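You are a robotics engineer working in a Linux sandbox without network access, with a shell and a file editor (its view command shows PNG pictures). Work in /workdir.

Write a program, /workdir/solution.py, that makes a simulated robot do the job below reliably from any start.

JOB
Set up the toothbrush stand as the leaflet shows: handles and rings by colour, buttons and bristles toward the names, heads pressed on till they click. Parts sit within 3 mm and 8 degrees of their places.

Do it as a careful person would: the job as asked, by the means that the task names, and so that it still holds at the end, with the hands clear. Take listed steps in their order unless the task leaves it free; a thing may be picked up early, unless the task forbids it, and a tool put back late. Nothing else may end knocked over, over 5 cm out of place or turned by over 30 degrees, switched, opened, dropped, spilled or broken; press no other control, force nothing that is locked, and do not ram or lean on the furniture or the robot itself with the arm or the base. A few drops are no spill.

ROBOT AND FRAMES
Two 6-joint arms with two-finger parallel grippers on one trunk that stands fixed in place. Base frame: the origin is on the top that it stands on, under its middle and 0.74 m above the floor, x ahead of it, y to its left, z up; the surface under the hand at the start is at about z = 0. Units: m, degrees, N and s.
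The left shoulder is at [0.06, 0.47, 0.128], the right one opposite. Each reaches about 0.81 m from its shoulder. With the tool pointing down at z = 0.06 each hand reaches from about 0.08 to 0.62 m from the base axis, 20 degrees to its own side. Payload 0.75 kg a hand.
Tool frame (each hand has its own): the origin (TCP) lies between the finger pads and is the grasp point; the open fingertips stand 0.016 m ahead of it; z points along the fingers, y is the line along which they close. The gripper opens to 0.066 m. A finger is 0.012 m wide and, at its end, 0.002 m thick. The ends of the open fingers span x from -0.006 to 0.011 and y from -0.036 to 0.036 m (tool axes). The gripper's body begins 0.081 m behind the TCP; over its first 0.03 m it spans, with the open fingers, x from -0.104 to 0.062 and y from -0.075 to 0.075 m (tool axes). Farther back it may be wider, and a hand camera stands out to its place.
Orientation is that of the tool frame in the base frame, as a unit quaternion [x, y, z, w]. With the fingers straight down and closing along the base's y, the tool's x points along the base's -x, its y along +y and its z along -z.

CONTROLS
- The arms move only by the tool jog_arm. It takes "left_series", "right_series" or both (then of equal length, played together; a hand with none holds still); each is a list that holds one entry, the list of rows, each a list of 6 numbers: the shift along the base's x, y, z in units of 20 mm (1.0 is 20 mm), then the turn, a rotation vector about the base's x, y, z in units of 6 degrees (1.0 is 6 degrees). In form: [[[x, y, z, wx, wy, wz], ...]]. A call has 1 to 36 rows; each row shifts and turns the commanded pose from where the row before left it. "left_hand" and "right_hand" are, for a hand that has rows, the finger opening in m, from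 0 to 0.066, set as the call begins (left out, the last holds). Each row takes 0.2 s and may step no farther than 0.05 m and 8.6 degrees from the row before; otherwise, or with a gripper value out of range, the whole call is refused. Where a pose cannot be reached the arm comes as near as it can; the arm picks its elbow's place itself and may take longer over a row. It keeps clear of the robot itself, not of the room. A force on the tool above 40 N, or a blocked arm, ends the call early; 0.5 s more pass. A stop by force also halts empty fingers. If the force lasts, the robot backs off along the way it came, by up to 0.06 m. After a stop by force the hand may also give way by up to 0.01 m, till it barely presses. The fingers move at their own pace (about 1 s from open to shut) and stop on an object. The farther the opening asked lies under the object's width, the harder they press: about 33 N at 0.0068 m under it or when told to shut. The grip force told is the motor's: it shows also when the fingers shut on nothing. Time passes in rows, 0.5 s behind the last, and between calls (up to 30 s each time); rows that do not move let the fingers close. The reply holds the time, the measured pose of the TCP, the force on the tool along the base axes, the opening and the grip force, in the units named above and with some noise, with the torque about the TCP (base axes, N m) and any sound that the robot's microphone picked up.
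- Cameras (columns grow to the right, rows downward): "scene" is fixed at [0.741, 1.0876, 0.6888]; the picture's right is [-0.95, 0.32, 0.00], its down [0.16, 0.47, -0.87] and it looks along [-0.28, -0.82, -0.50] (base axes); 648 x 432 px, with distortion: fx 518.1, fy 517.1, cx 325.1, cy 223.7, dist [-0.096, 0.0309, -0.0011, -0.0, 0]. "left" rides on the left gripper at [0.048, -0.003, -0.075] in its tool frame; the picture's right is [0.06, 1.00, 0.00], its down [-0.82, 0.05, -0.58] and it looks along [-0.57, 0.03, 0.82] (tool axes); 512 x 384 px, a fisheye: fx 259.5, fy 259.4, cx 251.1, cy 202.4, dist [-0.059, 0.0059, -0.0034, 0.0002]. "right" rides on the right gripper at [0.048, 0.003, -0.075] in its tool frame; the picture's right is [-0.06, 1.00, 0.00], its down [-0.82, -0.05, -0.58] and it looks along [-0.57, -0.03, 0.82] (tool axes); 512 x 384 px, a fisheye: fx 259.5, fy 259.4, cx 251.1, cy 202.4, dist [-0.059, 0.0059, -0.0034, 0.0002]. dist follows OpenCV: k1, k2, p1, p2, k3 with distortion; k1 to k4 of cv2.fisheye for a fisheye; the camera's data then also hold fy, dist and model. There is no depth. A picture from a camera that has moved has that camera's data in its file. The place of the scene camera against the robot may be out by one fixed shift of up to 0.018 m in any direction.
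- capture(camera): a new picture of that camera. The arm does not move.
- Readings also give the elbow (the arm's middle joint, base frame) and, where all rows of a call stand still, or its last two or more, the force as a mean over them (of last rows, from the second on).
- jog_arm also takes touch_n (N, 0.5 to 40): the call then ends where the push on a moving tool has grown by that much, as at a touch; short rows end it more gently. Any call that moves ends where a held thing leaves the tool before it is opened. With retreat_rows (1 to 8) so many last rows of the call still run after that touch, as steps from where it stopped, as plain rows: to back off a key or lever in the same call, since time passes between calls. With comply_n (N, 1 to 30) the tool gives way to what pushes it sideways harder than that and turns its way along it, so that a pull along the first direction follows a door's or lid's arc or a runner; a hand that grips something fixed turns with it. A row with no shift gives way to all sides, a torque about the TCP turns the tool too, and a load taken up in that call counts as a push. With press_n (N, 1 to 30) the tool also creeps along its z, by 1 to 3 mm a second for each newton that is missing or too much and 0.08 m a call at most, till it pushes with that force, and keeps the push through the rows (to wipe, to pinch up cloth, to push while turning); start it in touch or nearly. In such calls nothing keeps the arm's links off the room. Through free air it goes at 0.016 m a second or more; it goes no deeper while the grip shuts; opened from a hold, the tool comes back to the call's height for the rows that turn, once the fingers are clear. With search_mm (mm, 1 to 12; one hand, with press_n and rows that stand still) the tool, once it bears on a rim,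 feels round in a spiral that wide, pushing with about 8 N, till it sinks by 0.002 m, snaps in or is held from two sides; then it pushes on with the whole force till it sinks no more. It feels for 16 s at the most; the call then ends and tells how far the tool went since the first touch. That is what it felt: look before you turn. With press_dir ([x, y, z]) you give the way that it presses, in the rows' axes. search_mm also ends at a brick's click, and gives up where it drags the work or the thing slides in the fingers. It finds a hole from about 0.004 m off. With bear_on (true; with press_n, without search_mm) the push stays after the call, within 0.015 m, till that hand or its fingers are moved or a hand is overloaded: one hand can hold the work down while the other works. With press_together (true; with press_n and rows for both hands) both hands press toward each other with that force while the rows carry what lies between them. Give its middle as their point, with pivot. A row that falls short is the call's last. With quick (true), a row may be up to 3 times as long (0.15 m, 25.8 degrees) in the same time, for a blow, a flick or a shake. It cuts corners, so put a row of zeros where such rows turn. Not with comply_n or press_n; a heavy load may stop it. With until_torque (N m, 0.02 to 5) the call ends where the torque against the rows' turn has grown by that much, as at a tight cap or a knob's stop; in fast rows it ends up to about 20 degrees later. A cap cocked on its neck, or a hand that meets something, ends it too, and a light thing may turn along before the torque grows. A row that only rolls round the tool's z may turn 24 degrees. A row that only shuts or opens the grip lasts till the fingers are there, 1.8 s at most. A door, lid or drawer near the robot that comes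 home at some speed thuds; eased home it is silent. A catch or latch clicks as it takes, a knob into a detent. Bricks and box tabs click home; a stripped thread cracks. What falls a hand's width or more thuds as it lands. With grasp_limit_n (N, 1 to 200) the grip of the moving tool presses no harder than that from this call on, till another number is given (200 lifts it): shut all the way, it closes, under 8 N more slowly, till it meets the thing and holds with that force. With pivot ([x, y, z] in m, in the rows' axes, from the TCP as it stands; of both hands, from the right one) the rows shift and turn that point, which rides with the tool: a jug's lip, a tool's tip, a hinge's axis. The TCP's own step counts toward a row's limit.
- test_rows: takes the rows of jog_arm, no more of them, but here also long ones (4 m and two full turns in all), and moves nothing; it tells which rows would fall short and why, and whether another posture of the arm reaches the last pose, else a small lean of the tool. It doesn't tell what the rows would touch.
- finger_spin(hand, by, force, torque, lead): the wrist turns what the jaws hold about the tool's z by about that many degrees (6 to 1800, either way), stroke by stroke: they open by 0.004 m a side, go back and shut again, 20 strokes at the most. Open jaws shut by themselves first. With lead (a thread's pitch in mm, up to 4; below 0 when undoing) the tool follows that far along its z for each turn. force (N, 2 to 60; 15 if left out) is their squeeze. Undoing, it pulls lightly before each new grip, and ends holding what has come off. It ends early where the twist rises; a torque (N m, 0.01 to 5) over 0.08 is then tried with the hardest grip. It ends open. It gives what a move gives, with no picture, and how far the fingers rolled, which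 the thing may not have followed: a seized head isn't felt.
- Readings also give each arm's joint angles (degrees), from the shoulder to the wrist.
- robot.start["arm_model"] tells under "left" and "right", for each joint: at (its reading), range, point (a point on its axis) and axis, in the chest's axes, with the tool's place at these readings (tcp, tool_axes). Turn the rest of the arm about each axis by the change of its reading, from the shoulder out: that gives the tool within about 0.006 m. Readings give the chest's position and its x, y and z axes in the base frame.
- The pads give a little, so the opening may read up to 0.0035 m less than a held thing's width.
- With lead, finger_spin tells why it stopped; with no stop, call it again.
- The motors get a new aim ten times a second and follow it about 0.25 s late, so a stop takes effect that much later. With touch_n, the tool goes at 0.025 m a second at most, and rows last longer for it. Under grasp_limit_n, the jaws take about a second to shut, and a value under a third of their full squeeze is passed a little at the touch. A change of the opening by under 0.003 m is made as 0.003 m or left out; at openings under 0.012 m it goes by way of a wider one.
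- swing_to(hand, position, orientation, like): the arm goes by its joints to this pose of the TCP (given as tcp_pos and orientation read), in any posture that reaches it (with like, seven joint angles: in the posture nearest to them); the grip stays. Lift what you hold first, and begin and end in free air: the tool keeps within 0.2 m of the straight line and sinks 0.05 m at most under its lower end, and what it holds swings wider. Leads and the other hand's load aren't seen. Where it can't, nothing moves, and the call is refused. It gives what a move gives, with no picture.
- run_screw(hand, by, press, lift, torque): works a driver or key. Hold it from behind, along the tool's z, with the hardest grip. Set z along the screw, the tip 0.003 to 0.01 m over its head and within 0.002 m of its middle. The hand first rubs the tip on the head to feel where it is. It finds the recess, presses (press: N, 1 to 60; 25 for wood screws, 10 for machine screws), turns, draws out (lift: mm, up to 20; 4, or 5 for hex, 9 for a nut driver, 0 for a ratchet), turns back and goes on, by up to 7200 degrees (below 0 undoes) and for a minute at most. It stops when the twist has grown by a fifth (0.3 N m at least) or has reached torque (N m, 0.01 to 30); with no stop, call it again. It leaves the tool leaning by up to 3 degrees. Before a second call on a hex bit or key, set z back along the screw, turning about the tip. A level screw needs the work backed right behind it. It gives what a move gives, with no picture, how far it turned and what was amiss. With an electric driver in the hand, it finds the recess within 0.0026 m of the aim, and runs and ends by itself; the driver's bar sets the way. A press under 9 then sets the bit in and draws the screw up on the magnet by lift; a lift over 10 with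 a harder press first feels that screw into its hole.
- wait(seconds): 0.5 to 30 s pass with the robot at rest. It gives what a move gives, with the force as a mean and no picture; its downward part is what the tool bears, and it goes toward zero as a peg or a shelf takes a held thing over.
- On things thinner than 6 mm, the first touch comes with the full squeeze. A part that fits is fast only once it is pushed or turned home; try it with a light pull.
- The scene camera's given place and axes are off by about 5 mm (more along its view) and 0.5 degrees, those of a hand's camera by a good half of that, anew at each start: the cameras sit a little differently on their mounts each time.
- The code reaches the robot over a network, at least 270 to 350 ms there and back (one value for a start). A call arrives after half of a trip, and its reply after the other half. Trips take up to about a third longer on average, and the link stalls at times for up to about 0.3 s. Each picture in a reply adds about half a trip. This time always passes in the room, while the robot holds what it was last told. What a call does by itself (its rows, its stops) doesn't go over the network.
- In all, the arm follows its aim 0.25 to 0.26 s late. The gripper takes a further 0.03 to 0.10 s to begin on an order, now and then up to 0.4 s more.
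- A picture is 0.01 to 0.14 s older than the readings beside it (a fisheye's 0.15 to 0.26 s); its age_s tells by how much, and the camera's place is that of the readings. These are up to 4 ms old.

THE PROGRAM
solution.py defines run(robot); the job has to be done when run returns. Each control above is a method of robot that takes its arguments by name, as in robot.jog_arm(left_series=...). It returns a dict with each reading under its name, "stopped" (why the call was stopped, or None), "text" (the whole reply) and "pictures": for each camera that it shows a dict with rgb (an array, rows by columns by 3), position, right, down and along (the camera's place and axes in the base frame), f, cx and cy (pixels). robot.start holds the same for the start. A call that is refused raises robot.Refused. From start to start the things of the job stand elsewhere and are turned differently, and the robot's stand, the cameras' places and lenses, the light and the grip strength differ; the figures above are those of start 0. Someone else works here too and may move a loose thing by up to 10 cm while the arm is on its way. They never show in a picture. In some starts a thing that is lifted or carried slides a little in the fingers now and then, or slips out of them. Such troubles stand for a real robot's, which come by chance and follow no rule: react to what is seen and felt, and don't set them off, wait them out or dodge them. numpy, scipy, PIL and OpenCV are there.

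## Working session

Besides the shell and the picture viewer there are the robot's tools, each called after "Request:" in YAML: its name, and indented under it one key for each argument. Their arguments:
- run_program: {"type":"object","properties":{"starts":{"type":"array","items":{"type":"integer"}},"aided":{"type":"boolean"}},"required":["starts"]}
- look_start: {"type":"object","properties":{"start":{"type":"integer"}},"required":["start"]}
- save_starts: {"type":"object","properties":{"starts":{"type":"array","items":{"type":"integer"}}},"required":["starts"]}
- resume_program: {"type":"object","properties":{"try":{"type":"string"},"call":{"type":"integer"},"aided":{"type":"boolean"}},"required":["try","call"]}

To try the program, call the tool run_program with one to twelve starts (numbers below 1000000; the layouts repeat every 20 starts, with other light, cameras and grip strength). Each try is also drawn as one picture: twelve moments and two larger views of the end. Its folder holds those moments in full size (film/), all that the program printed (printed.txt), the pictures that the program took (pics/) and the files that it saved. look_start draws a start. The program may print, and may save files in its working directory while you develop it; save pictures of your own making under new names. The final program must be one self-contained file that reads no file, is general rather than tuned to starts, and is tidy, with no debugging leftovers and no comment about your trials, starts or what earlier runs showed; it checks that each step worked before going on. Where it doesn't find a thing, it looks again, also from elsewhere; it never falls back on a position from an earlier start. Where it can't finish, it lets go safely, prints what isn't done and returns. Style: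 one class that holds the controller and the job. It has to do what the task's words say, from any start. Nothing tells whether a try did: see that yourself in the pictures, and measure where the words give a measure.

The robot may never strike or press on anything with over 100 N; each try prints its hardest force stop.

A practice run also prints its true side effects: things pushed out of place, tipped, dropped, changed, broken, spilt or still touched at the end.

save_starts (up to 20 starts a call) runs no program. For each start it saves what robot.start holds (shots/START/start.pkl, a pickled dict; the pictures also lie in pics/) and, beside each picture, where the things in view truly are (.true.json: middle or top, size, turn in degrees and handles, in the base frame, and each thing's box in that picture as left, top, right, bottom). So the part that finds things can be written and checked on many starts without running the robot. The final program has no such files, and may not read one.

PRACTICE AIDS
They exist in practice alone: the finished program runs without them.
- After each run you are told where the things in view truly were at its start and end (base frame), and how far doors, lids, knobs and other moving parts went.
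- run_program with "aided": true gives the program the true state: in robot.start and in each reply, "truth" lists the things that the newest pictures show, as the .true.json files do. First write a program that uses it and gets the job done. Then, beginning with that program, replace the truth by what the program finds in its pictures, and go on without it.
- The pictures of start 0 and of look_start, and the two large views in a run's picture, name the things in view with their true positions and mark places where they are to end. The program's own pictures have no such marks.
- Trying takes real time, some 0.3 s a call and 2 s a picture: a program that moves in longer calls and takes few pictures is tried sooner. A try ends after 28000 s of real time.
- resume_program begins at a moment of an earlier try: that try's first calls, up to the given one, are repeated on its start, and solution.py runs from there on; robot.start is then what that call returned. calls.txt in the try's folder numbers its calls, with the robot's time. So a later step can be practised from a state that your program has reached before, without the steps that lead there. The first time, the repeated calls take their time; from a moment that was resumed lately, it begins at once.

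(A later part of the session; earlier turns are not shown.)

```bash
cd /workdir && wc -l src/*.py && cat src/10_base.py src/20_shapes.py src/25_colours.py src/27_grips.py
```

```text
   228 src/10_base.py
   251 src/20_shapes.py
    90 src/25_colours.py
    64 src/27_grips.py
   425 src/30_filter.py
   355 src/40_finding.py
   264 src/50_motion.py
    86 src/55_looking.py
   264 src/57_tracking.py
   143 src/60_planning.py
   246 src/70_handling.py
   118 src/80_job.py
  2534 total
"""Sets up the family toothbrush stand: handles, rings, heads and cup, in the leaflet's order."""
from itertools import product
from types import SimpleNamespace as Record

import cv2
import numpy as np
from scipy import ndimage
from scipy.optimize import linear_sum_assignment
from scipy.spatial import ConvexHull
from scipy.spatial.transform import Rotation

DEG = np.pi / 180
UP = np.array([0.0, 0.0, 1.0])
HANDS = ('left', 'right')
OTHER = {'left': 'right', 'right': 'left'}
OPEN = 0.066


class Setback(Exception):
    """A step did not work out and may be tried anew."""


# ---------------------------------------------------------------- poses

def unit(v):
    return v / np.maximum(np.linalg.norm(v, axis=-1, keepdims=True), 1e-12)


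def turn(w):
    """Rotation matrix of a rotation vector."""
    return cv2.Rodrigues(np.asarray(w, float))[0]


def turn_of(R):
    """Rotation vector of a rotation matrix."""
    return Rotation.from_matrix(R).as_rotvec()


def about(axis, angle):
    """Rotation matrices about a coordinate axis, for one angle or many."""
    angle = np.asarray(angle, float)
    i, j = (axis + 1) % 3, (axis + 2) % 3
    R = np.zeros(angle.shape + (3, 3))
    R[..., axis, axis] = 1
    R[..., i, i] = R[..., j, j] = np.cos(angle)
    R[..., j, i] = np.sin(angle)
    R[..., i, j] = -R[..., j, i]
    return R


def pose(p=(0, 0, 0), R=np.eye(3)):
    """Homogeneous matrices of places and rotations."""
    p, R = np.asarray(p, float), np.asarray(R, float)
    T = np.zeros(np.broadcast_shapes(p.shape[:-1], R.shape[:-2]) + (4, 4))
    T[..., :3, :3], T[..., :3, 3], T[..., 3, 3] = R, p, 1
    return T


def inverse(T):
    R = np.swapaxes(T[..., :3, :3], -1, -2)
    return pose(-(R @ T[..., :3, 3:])[..., 0], R)


def carry(T, points):
    return np.asarray(points, float) @ np.swapaxes(T[..., :3, :3], -1, -2) + (
        T[..., None, :3, 3] if T.ndim > 2 else T[:3, 3])


def shifted(T, d):
    T = T.copy()
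    T[..., :3, 3] += d
    return T


def nudged(T, d):
    """The pose shifted by d[:3] and turned about its own origin by d[3:]."""
    return pose(T[:3, 3] + d[:3], turn(d[3:]) @ T[:3, :3])


def gap(A, B):
    """The nudge that takes pose A to pose B."""
    return np.r_[B[:3, 3] - A[:3, 3], turn_of(B[:3, :3] @ A[:3, :3].T)]


def upright(p, yaw=0.0):
    return pose(p, about(2, yaw))


def yaw_of(T):
    return np.arctan2(T[1, 0] - T[0, 1], T[0, 0] + T[1, 1])


def tilt_of(T):
    return np.arccos(np.clip(T[2, 2], -1, 1))


def wrap(a):
    return (a + np.pi) % (2 * np.pi) - np.pi


def hand_axes(heading, pitch):
    """Tool axes with the fingers down, leant by pitch toward heading; the camera looks that way."""
    return about(2, heading) @ about(1, np.pi - np.asarray(pitch))


# ---------------------------------------------------------------- the arms

SHOULDER = {'left': np.array([0.06, 0.47, 0.128]), 'right': np.array([0.06, -0.47, 0.128])}
JOINT_SIGNS = {'left': np.array([-1, 1, 1, -1, 1, -1]), 'right': np.ones(6)}
JOINT_RANGE = np.array([[-175, -104, 2, -175, -105, -175], [175, 70, 178, 175, 126, 175]]) * DEG
UPPER_ARM = np.array([0.05955, 0.0, 0.3])
FOREARM = 0.3
WRIST = 0.1998


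def chain(hand, q):
    """Tool pose, elbow, wrist and the six joint axes at joint angles q (one set or many)."""
    q = np.asarray(q, float)
    waist = about(2, q[..., 0])
    elbow = SHOULDER[hand] + waist @ about(1, q[..., 1]) @ UPPER_ARM
    forearm = waist @ about(1, q[..., 1] + q[..., 2])
    wrist = elbow + FOREARM * forearm[..., 2]
    rolled = forearm @ about(2, q[..., 3])
    R = rolled @ about(1, q[..., 4]) @ about(2, q[..., 5])
    axes = np.stack([waist[..., 2], waist[..., 1], waist[..., 1],
                     forearm[..., 2], rolled[..., 1], R[..., 2]], -2)
    return pose(wrist + WRIST * R[..., 2], R), elbow, wrist, axes


def forward(hand, q):
    return chain(hand, q)[0]


def jacobian(hand, q):
    T, elbow, wrist, axes = chain(hand, q)
    pivots = np.array([SHOULDER[hand], SHOULDER[hand], elbow, wrist, wrist, wrist])
    return np.vstack([np.cross(axes, T[:3, 3] - pivots).T, axes.T])


def backward(hand, T, bend=1):
    """Joint angles for tool poses, with the wrist bent to the given side; NaN beyond reach."""
    w = T[..., :3, 3] - WRIST * T[..., :3, 2] - SHOULDER[hand]
    upper, offset = np.linalg.norm(UPPER_ARM), np.arctan2(UPPER_ARM[0], UPPER_ARM[2])
    d = np.linalg.norm(w, axis=-1)
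    d = np.where((d < upper + FOREARM) & (d > 0.02), d, np.nan)
    waist = np.arctan2(w[..., 1], w[..., 0])
    shoulder = (np.arctan2(np.hypot(w[..., 0], w[..., 1]), w[..., 2]) - offset
                - np.arccos((upper ** 2 + d * d - FOREARM ** 2) / (2 * upper * d)))
    elbow = offset + np.pi - np.arccos((upper ** 2 + FOREARM ** 2 - d * d) / (2 * upper * FOREARM))
    M = np.swapaxes(about(2, waist) @ about(1, shoulder + elbow), -1, -2) @ T[..., :3, :3]
    return np.stack([waist, shoulder, elbow,
                     np.arctan2(bend * M[..., 1, 2], bend * M[..., 0, 2]),
                     bend * np.arccos(np.clip(M[..., 2, 2], -1, 1)),
                     np.arctan2(bend * M[..., 2, 1], -bend * M[..., 2, 0])], -1)


def joints_near(hand, T, q, firmness=1e-4):
    """Joint angles that reach pose T from the posture q; damped where the arm is singular."""
    weight = np.array([1, 1, 1, 0.15, 0.15, 0.15])
    for _ in range(5):
        J = jacobian(hand, q) * weight[:, None]
        miss = gap(forward(hand, q), T) * weight
        q = q + np.linalg.solve(J.T @ J + firmness ** 2 * np.eye(6), J.T @ miss)
    return q


def weight_torque(hand, q):
    """The torque of the arm's own weight about each joint."""
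    T, elbow, wrist, axes = chain(hand, q)
    base = SHOULDER[hand]
    masses = np.array([0.79, 0.32, 0.41, 0.115, 0.9])
    centres = np.array([base + 0.65 * (elbow - base), elbow + 0.35 * (wrist - elbow),
                        elbow + 0.85 * (wrist - elbow), wrist + 0.045 * T[:3, 2],
                        wrist + T[:3, :3] @ [-0.012, 0, 0.085]])
    borne = np.triu(np.ones((6, 5)), -1) * masses
    pivots = np.array([base, base, elbow, wrist, wrist, wrist])
    moments = borne @ centres - borne.sum(1)[:, None] * pivots
    return (axes * np.cross(moments, -9.81 * UP)).sum(1)


# ---------------------------------------------------------------- cameras

def pixels(view, X):
    """Pixels of points given in the camera's axes."""
    X = np.asarray(X, float)
    k = view.dist
    if view.fisheye:
        r = np.maximum(np.hypot(X[..., 0], X[..., 1]), 1e-12)
        t = np.minimum(np.arctan2(r, X[..., 2]), 1.5)
        s = t * t
        m = X[..., :2] * (t * (1 + s * (k[0] + s * (k[1] + s * (k[2] + s * k[3])))) / r)[..., None]
    else:
        m = np.clip(X[..., :2] / np.maximum(X[..., 2:], 1e-3), -1.5, 1.5)
        x, y = m[..., 0], m[..., 1]
        s = x * x + y * y
        m = m * (1 + s * (k[0] + s * (k[1] + s * k[4])))[..., None] + np.stack(
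            [2 * k[2] * x * y + k[3] * (s + 2 * x * x), k[2] * (s + 2 * y * y) + 2 * k[3] * x * y], -1)
    return m * view.focal + view.centre


def project(view, points):
    return pixels(view, carry(inverse(view.T), points))


def rays(view, uv):
    """Directions, in base axes, in which these pixels look."""
    goal = (np.asarray(uv, float) - view.centre) / view.focal
    m = goal.copy()
    for _ in range(8):
        t = np.maximum(np.linalg.norm(m, axis=-1, keepdims=True), 1e-9)
        X = np.concatenate([m * np.sin(t) / t, np.cos(t)] if view.fisheye else [m, np.ones_like(t)], -1)
        m += goal - (pixels(view, X) - view.centre) / view.focal
    return unit(X) @ view.T[:3, :3].T


def on_level(view, uv, z):
    """Where the rays of these pixels meet the level z."""
    d, eye = rays(view, uv), view.T[:3, 3]
    return eye + d * ((z - eye[2]) / np.minimum(d[..., 2], -1e-3))[..., None]


def sample(image, uv):
    """Bilinear samples of an image at pixels of any array shape; zero outside."""
    flat = np.asarray(uv, np.float32).reshape(-1, 2)
    grid = np.zeros((-(-max(len(flat), 1) // 512) * 512, 2), np.float32)
    grid[:len(flat)] = flat
    found = cv2.remap(image, grid.reshape(-1, 512, 2), None, cv2.INTER_LINEAR)
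    return found.reshape((len(grid),) + image.shape[2:])[:len(flat)].reshape(np.shape(uv)[:-1] + image.shape[2:])


# ---------------------------------------------------------------- the parts
# A part's frame has its origin in the middle of its foot and z along its axis.
# Buttons, bristles and the names on the stand face its -y.

COLOURS = ('teal', 'blue', 'pink', 'yellow')
HOLE_X = np.array([-0.125, -0.070, -0.015, 0.040, 0.112])
HOLE_RADIUS = np.array([0.0144, 0.0144, 0.0144, 0.0144, 0.0244])
HOLE_FLOOR = 0.010
SLABS = {'stand': np.array([0.32, 0.08, 0.03]), 'block': np.array([0.056, 0.25, 0.024]),
         'board': np.array([0.11, 0.25, 0.012])}
SHOULDER_Z = 0.118
SHAFT_TOP = 0.148
BUTTON_Z = 0.081
RING_HEIGHT = 0.008
HEAD_SEAT = 0.1285

# Profiles (radius, height) of the round parts, walked with the material on the left.
PROFILES = {kind: np.array(profile) / 1000 for kind, profile in {
    'handle': [[0, 0], [14, 0], [14, 97.7], [9.55, 117.8], [4.75, 117.8], [4.75, 125.8], [1.9, 125.8], [1.9, 146.8],
               [1.1, 148], [0, 148]],
    'ring': [[5.9, 0], [9, 0], [9, 8], [5.9, 8], [5.9, 0]],
    'head': [[0, 0], [6.55, 0], [6.55, 6.3], [3.25, 41], [2.83, 56], [0, 56]],
    'cup': [[0, 0], [24, 0], [24, 28], [27, 73.4], [25.7, 75], [24, 73.8], [21.5, 4], [0, 4]]}.items()}
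# The plate and the bristles of a head, as boxes with rounded edges: middle, half size, rounding.
BRUSH = [(np.array([0, 0, 68]) / 1000, np.array([5.45, 2.7, 12]) / 1000, 0.0016),
         (np.array([0, -6.5, 68]) / 1000, np.array([4.7, 5, 10.35]) / 1000, 0.0005)]

# Edges of a finger that stand out in the hand camera; y counts outward from half the opening.
FINGER_EDGES = np.array([[[7.0, 0, 15.5], [-0.3, 0, 15.5]], [[-2.3, 0.2, 13.5], [-25.1, 6.6, -48.6]],
                         [[9.0, 3.6, 11.9], [16.4, 19.9, -25.5]]]) / 1000
FINGER_HULLS = [np.array(hull) / 1000 for hull in (
    [[8.3, 0, 15.5], [-1.6, 0, 15.5], [8.3, 2, 15.5], [-30, 7.5, -60], [19, 26, -39], [19, 6, -42], [-20, 35, -60]],
    [[19, 6, -42], [29, 7, -50], [29, 24, -50], [19, 30, -40], [29, 7, -60], [29, 40, -66], [-22, 8, -64],
     [-22, 8, -80], [29, 7, -80], [29, 45, -80]])]
PAD = np.array([0.0033, 0.0, 0.0155])


def stroke(a, b, step):
    """Points about a step apart along a straight edge, with its direction."""
    a, b = np.asarray(a, float), np.asarray(b, float)
    n = int(np.clip(np.linalg.norm(b - a) / step, 2, 40))
    return a + (b - a) * ((np.arange(n) + 0.5) / n)[:, None], np.tile(unit(b - a), (n, 1))


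def hoop(radius, z, step):
    """Points about a step apart round a circle on the z axis, with their radial directions."""
    n = int(np.clip(2 * np.pi * radius / step, 10, 48))
    a = (np.arange(n) + 0.5) * 2 * np.pi / n
    radial = np.c_[np.cos(a), np.sin(a), 0 * a]
    return radius * radial + z * UP, radial


def gather(pieces):
    """Joins (points, directions, outward directions, kind of edge) into one outline."""
    if not pieces:
        return np.zeros((0, 3)), np.zeros((0, 3)), np.zeros((0, 3)), np.zeros(0)
    return tuple(np.concatenate([np.broadcast_to(p[i], p[0].shape if i < 3 else len(p[0])) for p in pieces])
                 for i in range(4))


def inside_profile(profile, points):
    """Whether points lie within the round part with this profile."""
    r, z = np.hypot(points[..., 0], points[..., 1]), points[..., 2]
    inside = np.zeros(r.shape, bool)
    for (r0, z0), (r1, z1) in zip(profile[:-1], profile[1:]):
        if z0 != z1:
            inside ^= ((z0 > z) != (z1 > z)) & (r < r0 + (z - z0) * (r1 - r0) / (z1 - z0))
    return inside


def round_outline(profile, eye, step, creases=()):
    """The outline of a round part seen from eye: kind 1 for its silhouette, 0 for a crease."""
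    edge = np.diff(profile, axis=0)
    normals = unit(np.c_[edge[:, 1], -edge[:, 0]])
    distance, bearing = max(np.hypot(eye[0], eye[1]), 1e-6), np.arctan2(eye[1], eye[0])
    pieces = []
    for i, (nr, nz) in enumerate(normals):
        (r0, z0), (r1, z1) = profile[i], profile[i + 1]
        grazing = (nr * r0 - nz * (eye[2] - z0)) / (nr * distance) if nr > 0.5 else 2
        for side in (-1, 1) if abs(grazing) < 0.97 else ():
            radial = about(2, bearing + side * np.arccos(grazing))[:, 0]
            pieces.append(stroke(r0 * radial + z0 * UP, r1 * radial + z1 * UP, step) + (nr * radial + nz * UP, 1))
        if r0 == 0:
            continue
        points, radial = hoop(r0, z0, step)
        faces = [n[0] * radial + n[1] * UP for n in (normals[i - 1], normals[i])]
        seen = [(face * unit(eye - points)).sum(1) > 0 for face in faces]
        convex = edge[i - 1, 0] * edge[i, 1] - edge[i - 1, 1] * edge[i, 0] > 0
        for kind, keep in ((1, (seen[0] != seen[1]) & convex), (0, seen[0] & seen[1] & (i in creases))):
            pieces.append((points[keep], np.cross(UP, radial[keep]), (faces[0] + faces[1])[keep], kind))
    return pieces


def box_outline(middle, half, rounding, eye, step):
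    """The silhouette of a box with rounded edges."""
    core, pieces = half - rounding, []
    for i, j, k in ((0, 1, 2), (1, 2, 0), (2, 0, 1)):
        for sj, sk in ((-1, -1), (-1, 1), (1, -1), (1, 1)):
            along, out_j, out_k = np.eye(3)[[i, j, k]] * [[1], [sj], [sk]]
            centre = middle + core * (out_j + out_k)
            if ((eye - centre) @ out_j > 0) != ((eye - centre) @ out_k > 0):
                outward = unit(np.cross(along, eye - centre))
                outward *= np.sign(outward @ (out_j + out_k))
                centre = centre + rounding * outward
                pieces.append(stroke(centre - core * along, centre + core * along, step) + (outward, 1))
    return pieces


def inside_part(kind, points):
    inside = inside_profile(PROFILES[kind], points)
    for middle, half, rounding in BRUSH if kind == 'head' else ():
        inside |= np.linalg.norm(np.maximum(np.abs(points - middle) - half + rounding, 0), axis=-1) < rounding
    return inside


def slab_outline(kind, eye, step):
    """The edges of a slab's top that show against the table, and the rims of the stand's holes."""
    size = SLABS[kind]
    corners = np.array([[-1, -1], [1, -1], [1, 1], [-1, 1]]) * size[:2] / 2
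    pieces = []
    for a, b in zip(corners, np.roll(corners, -1, 0)):
        outward = np.r_[unit(a + b), 0]
        facing = outward @ (eye - np.r_[a, 0]) > 0
        z = 0 if facing and kind != 'stand' else size[2]
        pieces.append(stroke(np.r_[a, z], np.r_[b, z], step) + (outward, 0 if facing and kind == 'stand' else 1))
< truncated lines 370-391 >
    sight = unit(eye - points)[:, None] * np.r_[-np.geomspace(0.0008, 0.03, 10), np.geomspace(0.0008, 0.12, 30)][:, None]
    blocked = inside_part(kind, (points + 0.0002 * unit(outward))[:, None] + sight)
    clear = ~blocked[:, 10:].any(1) & ~(blocked[:, :10].any(1) & (kind == 'head'))
    return points[clear], along[clear], outward[clear], kinds[clear]


def find_edges(image, uv, normals, reach, polarity):
    """How far along each normal the best edge lies, and how strong it is."""
    t = np.arange(-reach - 1.5, reach + 1.51, 0.5)
    across = normals[:, None, None] * t[:, None, None]
    beside = normals[:, None, None, ::-1] * [-1, 1] * np.array([-1, 0, 1])[:, None]
    slope = 2 * ndimage.gaussian_filter1d(sample(image, uv[:, None, None] + across + beside).mean(2),
                                          1.3, axis=1, order=1, mode='nearest')
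    strength = np.linalg.norm(slope, axis=2) * (slope.sum(2) * polarity[:, None] >= 0)
    peak = np.zeros(strength.shape, bool)
    peak[:, 2:-2] = (strength[:, 2:-2] >= strength[:, 1:-3]) & (strength[:, 2:-2] > strength[:, 3:-1])
    i = np.argmax(np.sqrt(strength) * peak * np.exp(-0.5 * (t / reach) ** 2), 1).clip(1, len(t) - 2)
    k = np.arange(len(uv))
    a, b, c = strength[k, i - 1], strength[k, i], strength[k, i + 1]
    return t[i] + np.clip(0.25 * (a - c) / np.minimum(a - 2 * b + c, -1e-6), -0.5, 0.5), b * peak[k, i]


def lever(arm):
    """How a nudge about one point shows at another, arm away."""
    M = np.eye(6)
    M[:3, 3:] = np.cross(arm, np.eye(3))
    return M


# ---------------------------------------------------------------- bulk, for keeping clear

FINGER_BALLS = np.array([[0.4, 2, 13.5, 2], [6.2, 2, 13.5, 2], [-1, 3.5, 7, 3], [6.8, 3.5, 7, 3],
                         [-3, 6, -2, 4.5], [7, 6, -2, 4.5], [-5.5, 9.5, -14, 6.5], [7, 9.5, -14, 6.5],
                         [-9, 13.5, -28, 9], [8, 13.5, -28, 9], [-12, 18, -44, 12], [11, 18, -44, 12],
                         [-14, 22, -62, 16], [14, 22, -60, 16], [-10, 6, -14, 4], [11, 6, -14, 4],
                         [-15, 8, -28, 5], [13, 8, -28, 5], [-20, 10, -44, 6], [15, 10, -41, 6],
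                         [23, 13, -54, 9], [23, 13, -69, 9], [22, 29, -57, 11]]) / 1000
BODY_BALLS = np.array([[x, y, -97, 20] for x in (-10, 10) for y in (-57, -30, 0, 30, 57)] + [
    [46, 0, -88, 20], [-82, 0, -106, 29], [-46, 0, -120, 22], [0, 0, -135, 36], [0, 0, -168, 35],
    [0, 0, -200, 36]]) / 1000
LINK_RADIUS = 0.035
BASE_BALLS = np.array([[0, 0, -90, 75], [0, 0, -40, 62], [0, 0, 0, 55], [-130, 0, -100, 65]]) / 1000
PART_BALLS = {'handle': [[0, 0, z, 14] for z in range(14, 115, 16)] + [[0, 0, 128, 6], [0, 0, 138, 3], [0, 0, 147, 3]],
              'ring': [[4.5 * np.cos(a), 4.5 * np.sin(a), 4, 5] for a in np.arange(6) * np.pi / 3],
              'head': [[0, 0, 6, 6.5], [0, 0, 17, 6], [0, 0, 28, 5], [0, 0, 38, 4], [0, 0, 47, 4],
                       [0, -3, 61, 9], [0, -3, 72, 9]],
              'cup': [[x, y, z, 14] for z in (14, 38, 62) for x, y in ((13, 0), (-13, 0), (0, 13), (0, -13),
                                                                      (9, 9), (-9, 9), (9, -9), (-9, -9))]}
PART_BALLS = {kind: np.array(balls) / 1000 for kind, balls in PART_BALLS.items()}
PEG_BALLS = np.array([[0.028, y, z, 0.003] for y in (-0.09, -0.03, 0.03, 0.09) for z in (0.018, 0.025)])
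LEAFLET = np.array([[-0.21, -0.0965, 0], [0.21, -0.0965, 0], [0.21, 0.045, 0.265], [-0.21, 0.045, 0.265]])
LEAFLET_NORMAL = unit(np.cross(LEAFLET[1] - LEAFLET[0], LEAFLET[3] - LEAFLET[0]))
LEAFLET_BULK = np.vstack([LEAFLET, LEAFLET[:2] * [1, -1, 1]])
POST_BALLS = np.array([[0, 0, 0.02, 0.047], [0, 0, 0.06, 0.042]] + [
    [-0.13 * t, 0, 0.07 + 0.53 * t, 0.026] for t in np.linspace(0.05, 1, 20)] + [[-0.1, 0, 0.8, 0.15]])


def tool_balls(opening):
    """The balls of a gripper; with several openings, its fingers are at all of them."""
    finger = np.vstack([FINGER_BALLS + [0, one / 2, 0, 0] for one in np.atleast_1d(opening)])
    return np.vstack([finger, finger * [1, -1, 1, 1], BODY_BALLS])


def arm_balls(hand, q):
    """Centres of the balls along the upper arm, and of those along the forearm."""
    q = np.asarray(q, float)
    _, elbow, wrist, _ = chain(hand, q)
    axes = (about(2, q[..., 0]) @ about(1, q[..., 1]))[..., None, :, :]
    upper = np.array([[t, side] for t in np.linspace(1 / 3, 1, 5) for side in (-0.033, 0.033)])
    fore = np.array([[0, -0.03], [0, 0.03], [1, -0.02], [1, 0.02], [2, 0], [3, 0], [4, 0], [5, 0]]) / [6, 1]
    return (SHOULDER[hand] + upper[:, :1] * UPPER_ARM[2] * axes[..., 2] + upper[:, 1:] * axes[..., 1],
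            elbow[..., None, :] + fore[:, :1] * (wrist - elbow)[..., None, :] + fore[:, 1:] * axes[..., 1])


def base_distance(points):
    """How far points, given from the foot of an arm, are from its turntable, its column and the box behind them."""
    x, y, z = np.moveaxis(points, -1, 0)
    radius, box = np.hypot(x, y), np.hypot(np.maximum(np.abs(x + 0.098) - 0.098, 0), np.maximum(np.abs(y) - 0.052, 0))
    solids = (radius - 0.101, z - 0.074), (radius - 0.037, z - 0.146), (box, z - 0.081)
    return np.min([np.hypot(np.maximum(aside, 0), np.maximum(above, 0)) for aside, above in solids], 0)


def box_distance(points, T, half):
    d = np.abs(carry(inverse(T), points)) - half
    return np.linalg.norm(np.maximum(d, 0), axis=-1) + np.minimum(d.max(-1), 0)


def box_corners(half):
    return np.array([[x, y, z] for x in (-1, 1) for y in (-1, 1) for z in (0, 1)]) * half


def solid_distance(points, corners):
    """A close lower bound of the distance from the convex hull of these corners."""
    bevels = [v for v in np.ndindex(3, 3, 2) if v != (1, 1, 0)]
    normals = np.vstack([ConvexHull(corners).equations[:, :3], unit(np.array(bevels) - [1.0, 1, 0])])
    return (points @ normals.T - (corners @ normals.T).max(0)).max(-1)


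def ball_distance(points, balls):
    flat = points.reshape(-1, 3)
    square = (flat * flat).sum(1)[:, None] - 2 * flat @ balls[:, :3].T + (balls[:, :3] ** 2).sum(1)
    return (np.sqrt(np.maximum(square, 0)) - balls[:, 3]).min(1).reshape(points.shape[:-1])


# ---------------------------------------------------------------- colours and rough matching

# Each colour is a stretch, from washed out to full, in (log red/green, log blue/green), counted from the table's.
TABLE_BLUE = np.array([-0.16, 0.15])
HUES = {'table': [[-0.05, 0.05], [0.04, -0.05]], 'white': [[0.16, -0.16], [0.24, -0.28]],
        'wood': [[0.33, -0.42], [0.41, -0.58]], 'green': [[-0.01, -0.26], [-0.2, -0.48]],
        'teal': [[-0.26, -0.13], [-1.2, -0.12]], 'blue': [[-0.04, 0.23], [-0.35, 0.65]],
        'pink': [[0.36, -0.01], [0.85, 0.09]], 'yellow': [[0.3, -0.78], [0.36, -1.9]]}
HUE_OF = {'stand': 'white', 'leaflet': 'white', 'head': 'white', 'block': 'wood', 'board': 'wood', 'cup': 'green'}


def hue_charts():
    """For each colour, how much each cell of the colour plane belongs to it."""
    plane = np.stack(np.meshgrid(*[np.arange(-200, 200) / 100] * 2), -1)
    charts = []
    for a, b in np.array(list(HUES.values())):
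        along = np.clip((plane - a) @ (b - a) / np.square(b - a).sum(), 0, 1)
        charts.append(-np.linalg.norm(plane - a - along[..., None] * (b - a), axis=-1) / 0.025)
    charts = np.exp(charts - np.max(charts, 0))
    return dict(zip(HUES, (charts / charts.sum(0)).astype(np.float32)))


HUE_CHARTS = hue_charts()


def probe_rows(sides, *ends):
    """Rows of (height, radius, margin inward, margin outward, angle round the line of sight)."""
    rows = [(*station, angle) for station in sides for angle in (0, 180)]
    rows += [(*station, sign * angle) for station, sign in zip(ends, (-1, 1)) for angle in (35, 70, 110, 145)]
    return np.array(rows) * [0.001, 0.001, 0.001, 0.001, DEG]


PROBES = {'handle': probe_rows([(z, 14, 4, 4) for z in (8, 32, 50, 70, 85, 97)] + [(114, 10.3, 3, 3)],
                               (0, 14, 5, 4), (117, 9.5, 3, 4)),
          'ring': probe_rows([(1, 9, 1.7, 2), (7, 9, 1.7, 2)], (0, 9, 1.7, 2), (8, 9, 1.7, 2)),
          'head': probe_rows([(4, 6.5, 3, 3), (14, 5.8, 3, 3), (25, 4.8, 2.5, 3), (36, 3.7, 2.2, 3)], (0, 6.5, 3, 4)),
          'cup': probe_rows([(8, 24, 7, 6), (28, 25, 7, 6), (48, 26, 7, 6), (68, 27, 7, 6)], (0, 23.5, 7, 6), (75, 27, 7, 6))}
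BRUSH_CORNERS = np.array([[x * side, y, z] for x, y in ((4.8, 2.2), (4.2, -11)) for side in (-1, 1) for z in (58, 78)]) / 1000
FOUND = {'stand': 0.55, 'leaflet': 0.57, 'board': 0.5, 'block': 0.4, 'cup': 0.45, 'handle': 0.4, 'ring': 0.42, 'head': 0.6}
LENGTH = {'handle': SHAFT_TOP, 'ring': RING_HEIGHT, 'head': 0.08, 'cup': 0.075}
SEATS = {'stand': np.c_[HOLE_X, np.zeros(5), np.full(5, HOLE_FLOOR)],
         'block': np.array([[0, y, 0.006] for y in (-0.09, -0.03, 0.03, 0.09)]),
         'board': np.array([[0.028, y, 0.012] for y in (-0.09, -0.03, 0.03, 0.09)])}


def flat_probes(kind, eye, margin):
    """Pairs of points within and without the outline of a slab or the leaflet, seen from eyes in its frame."""
    size = SLABS.get(kind)
    corners = LEAFLET if size is None else np.array([[-1, -1, 2], [1, -1, 2], [1, 1, 2], [-1, 1, 2]]) * size / 2
    inner, outer = [], []
    for a, b, c in zip(corners, np.roll(corners, -1, 0), np.roll(corners, -2, 0)):
        points, outward = stroke(a, b, 0.035)[0], unit(b - c)
        facing = ((eye - a) @ outward > 0) * (size is not None)
        inner.append(points - margin * outward)
        outer.append(points + margin * outward - facing[:, None, None] * a[2] * UP)
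    for x, radius in zip(HOLE_X, HOLE_RADIUS) if kind == 'stand' else ():
        radial = np.array([[1, 0, 0], [-1, 0, 0], [0, 1, 0], [0, -1, 0]])
        inner.append([x, 0, size[2]] + (radius + 0.006) * radial)
        outer.append(np.tile([x, 0, size[2]] + (radius - 0.007) * radial, (len(eye), 1, 1)))
    return np.vstack(inner), np.concatenate(outer, 1)


def probes(kind, T, view, widen):
    """Pairs of points just within and just without the outline that a view would show at poses T."""
    eye = view.T[:3, 3]
    if kind not in PROBES:
        local = (inverse(T) @ np.r_[eye, 1])[:, :3]
        return [carry(T, points) for points in flat_probes(kind, local, (0.007 if kind in SLABS else 0.014) * widen)]
    z, radius, inward, outward, angle = PROBES[kind].T[..., None]
    axis = T[:, None, :3, 2]
    centres = T[:, None, :3, 3] + z * axis
    ray = centres - eye
    side = unit(np.cross(axis + 1e-4, ray))
    out = np.cos(angle) * side + np.sin(angle) * unit(np.cross(ray, side))
    rim = centres + radius * unit(out - axis * (out * axis).sum(-1, keepdims=True))
    pixel = np.linalg.norm(ray, axis=-1, keepdims=True) / view.focal[0]
    inner, outer = rim - inward * out, rim + (widen * outward + pixel) * out
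    if kind == 'head':
        corners, angle = carry(T, BRUSH_CORNERS), np.arange(-45, 226, 27)[:, None] * DEG
        out = np.cos(angle) * side[:, :1] + np.sin(angle) * unit(np.cross(ray, side))[:, :1]
        rim = np.take_along_axis(corners, (out @ corners.swapaxes(1, 2)).argmax(2)[..., None], 1)
        inner = np.concatenate([inner, 0.8 * rim + 0.2 * corners.mean(1, keepdims=True)], 1)
        outer = np.concatenate([outer, rim + (widen * 0.002 + pixel[:, :1]) * out], 1)
    return inner, outer


def nudged_many(T, d):
    return pose(T[:3, 3] + d[:, :3], Rotation.from_rotvec(d[:, 3:]).as_matrix() @ T[:3, :3])


# ---------------------------------------------------------------- ways to hold the parts

# For each grip: its height on the part, the width there, the step of its headings round the part,
# its pitches against the part's axis, and what speaks against it.
GRIPS = {'handle': [(0.088, 0.028, 15, range(-90, 91, 15), 0)],
         'ring': [(0.004, 0.018, 15, range(-90, 91, 10), 0)],
         'head': [(0.066, 0.011, 180, range(-60, 81, 10), 0),
                  (0.028, 0.0105, 15, (-90, -75, -60, -45, 45, 60, 75, 90), 1.1)],
         'cup': [(0.05, 0.051, 15, range(-60, 76, 15), 0)]}
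# The opening with which a part is held, and the least one with which the fingers can pass it.
OPENINGS = {'handle': (0.027, 0.039), 'ring': (0.016, 0.028), 'head': (0.009, 0.021), 'cup': (0.051, OPEN)}
# How far a part can slide along its axis and still be held.
SLIP = {'handle': 0.028, 'ring': 0.006, 'head': 0.010, 'cup': 0.020}
SQUEEZE = {'handle': 200, 'ring': 200, 'head': 200, 'cup': 22}
SLACK_GRIP = 2
BEST_PITCH = {'handle': 15 * DEG, 'ring': 5 * DEG, 'head': 10 * DEG, 'cup': 15 * DEG}
# How far over its seat a part first has to fit, how far aside it may be there, and how hard it may be pressed.
ENTRY = {'handle': 0.020, 'ring': 0.008, 'head': SHAFT_TOP - HEAD_SEAT, 'cup': 0.0235}
PLAY = {'handle': 0.0006, 'ring': 0.0012, 'head': 0.0018, 'cup': 0.0011}
PRESS = {'handle': 8, 'ring': 0, 'head': 36, 'cup': 12}
# How high over its seat a part may stop and still be so far in that pressing cannot tip it.
WELL_IN = {'handle': 0.009, 'ring': 0.004, 'head': 0.0155, 'cup': 0.008}
CUP_SLANT = 6 * DEG
HOVER = 0.045
FACED = ('handle', 'head')
SPINS = upright(np.zeros(3), np.arange(0, 360, 15) * DEG)
RING_FLIPPED = pose(RING_HEIGHT * UP, about(0, np.pi))


def lowest(kind, T):
    """The height of a round part's lowest point."""
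    radius, z = PROFILES[kind].T
    return T[2, 3] + (z * T[2, 2] - radius * np.sin(tilt_of(T))).min()


def grasps(kind, T):
    """Tool poses in the frame of a part that rests at T, with their widths and what speaks against them."""
    rows, lying = [], tilt_of(T) > 15 * DEG
    for height, width, step, pitches, against in GRIPS[kind]:
        headings = np.arctan2(T[2, 1], T[2, 0]) + np.array([0, np.pi]) if lying else np.arange(90, 450, step) * DEG
        rows += [(height, width, heading, pitch * DEG, against) for heading in headings for pitch in pitches
                 if not (lying and step == 180)]
    height, width, heading, pitch, against = np.array(rows).T
    R = hand_axes(heading, pitch)
    depth = 0.004 + 0.005 * np.abs(np.sin(pitch)) * (kind != 'ring')
    tools = T @ pose(height[:, None] * UP - R @ PAD + depth[:, None] * R[..., 2], R)
    tips = carry(tools, PAD + np.array([[-0.005, 0, 0], [0.005, 0, 0]]))[..., 2].min(1)
    tools = shifted(tools, np.maximum(lowest(kind, T) + 0.001 - tips, 0)[:, None] * UP)
    return inverse(T) @ tools, width, against + 0.3 * np.abs(pitch - BEST_PITCH[kind]) + 0.25 * (pitch < 0) * (kind != 'ring')


def by_stem(kind, G):
    """Whether grasps G hold a head by its round stem, where it can rock between the pads."""
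    return (kind == 'head') & (G[..., 2, :] @ np.r_[PAD, 1] < 0.05)


def leaning(kind, G):
    """How a part leans as it is put on the table with grasps G: a ring falls flat from there by itself."""
    fingers = G[:, :3, 2]
    lean = np.clip(np.arccos(-fingers[:, 2:].clip(-1, 1)) - 45 * DEG, 0, 45 * DEG) * (kind == 'ring')
    R = Rotation.from_rotvec(lean * unit(np.cross(UP, fingers))).as_matrix()
    return pose((0.009 * np.sin(lean) + 0.004 * np.cos(lean)) * UP - 0.004 * R[..., 2], R)
```

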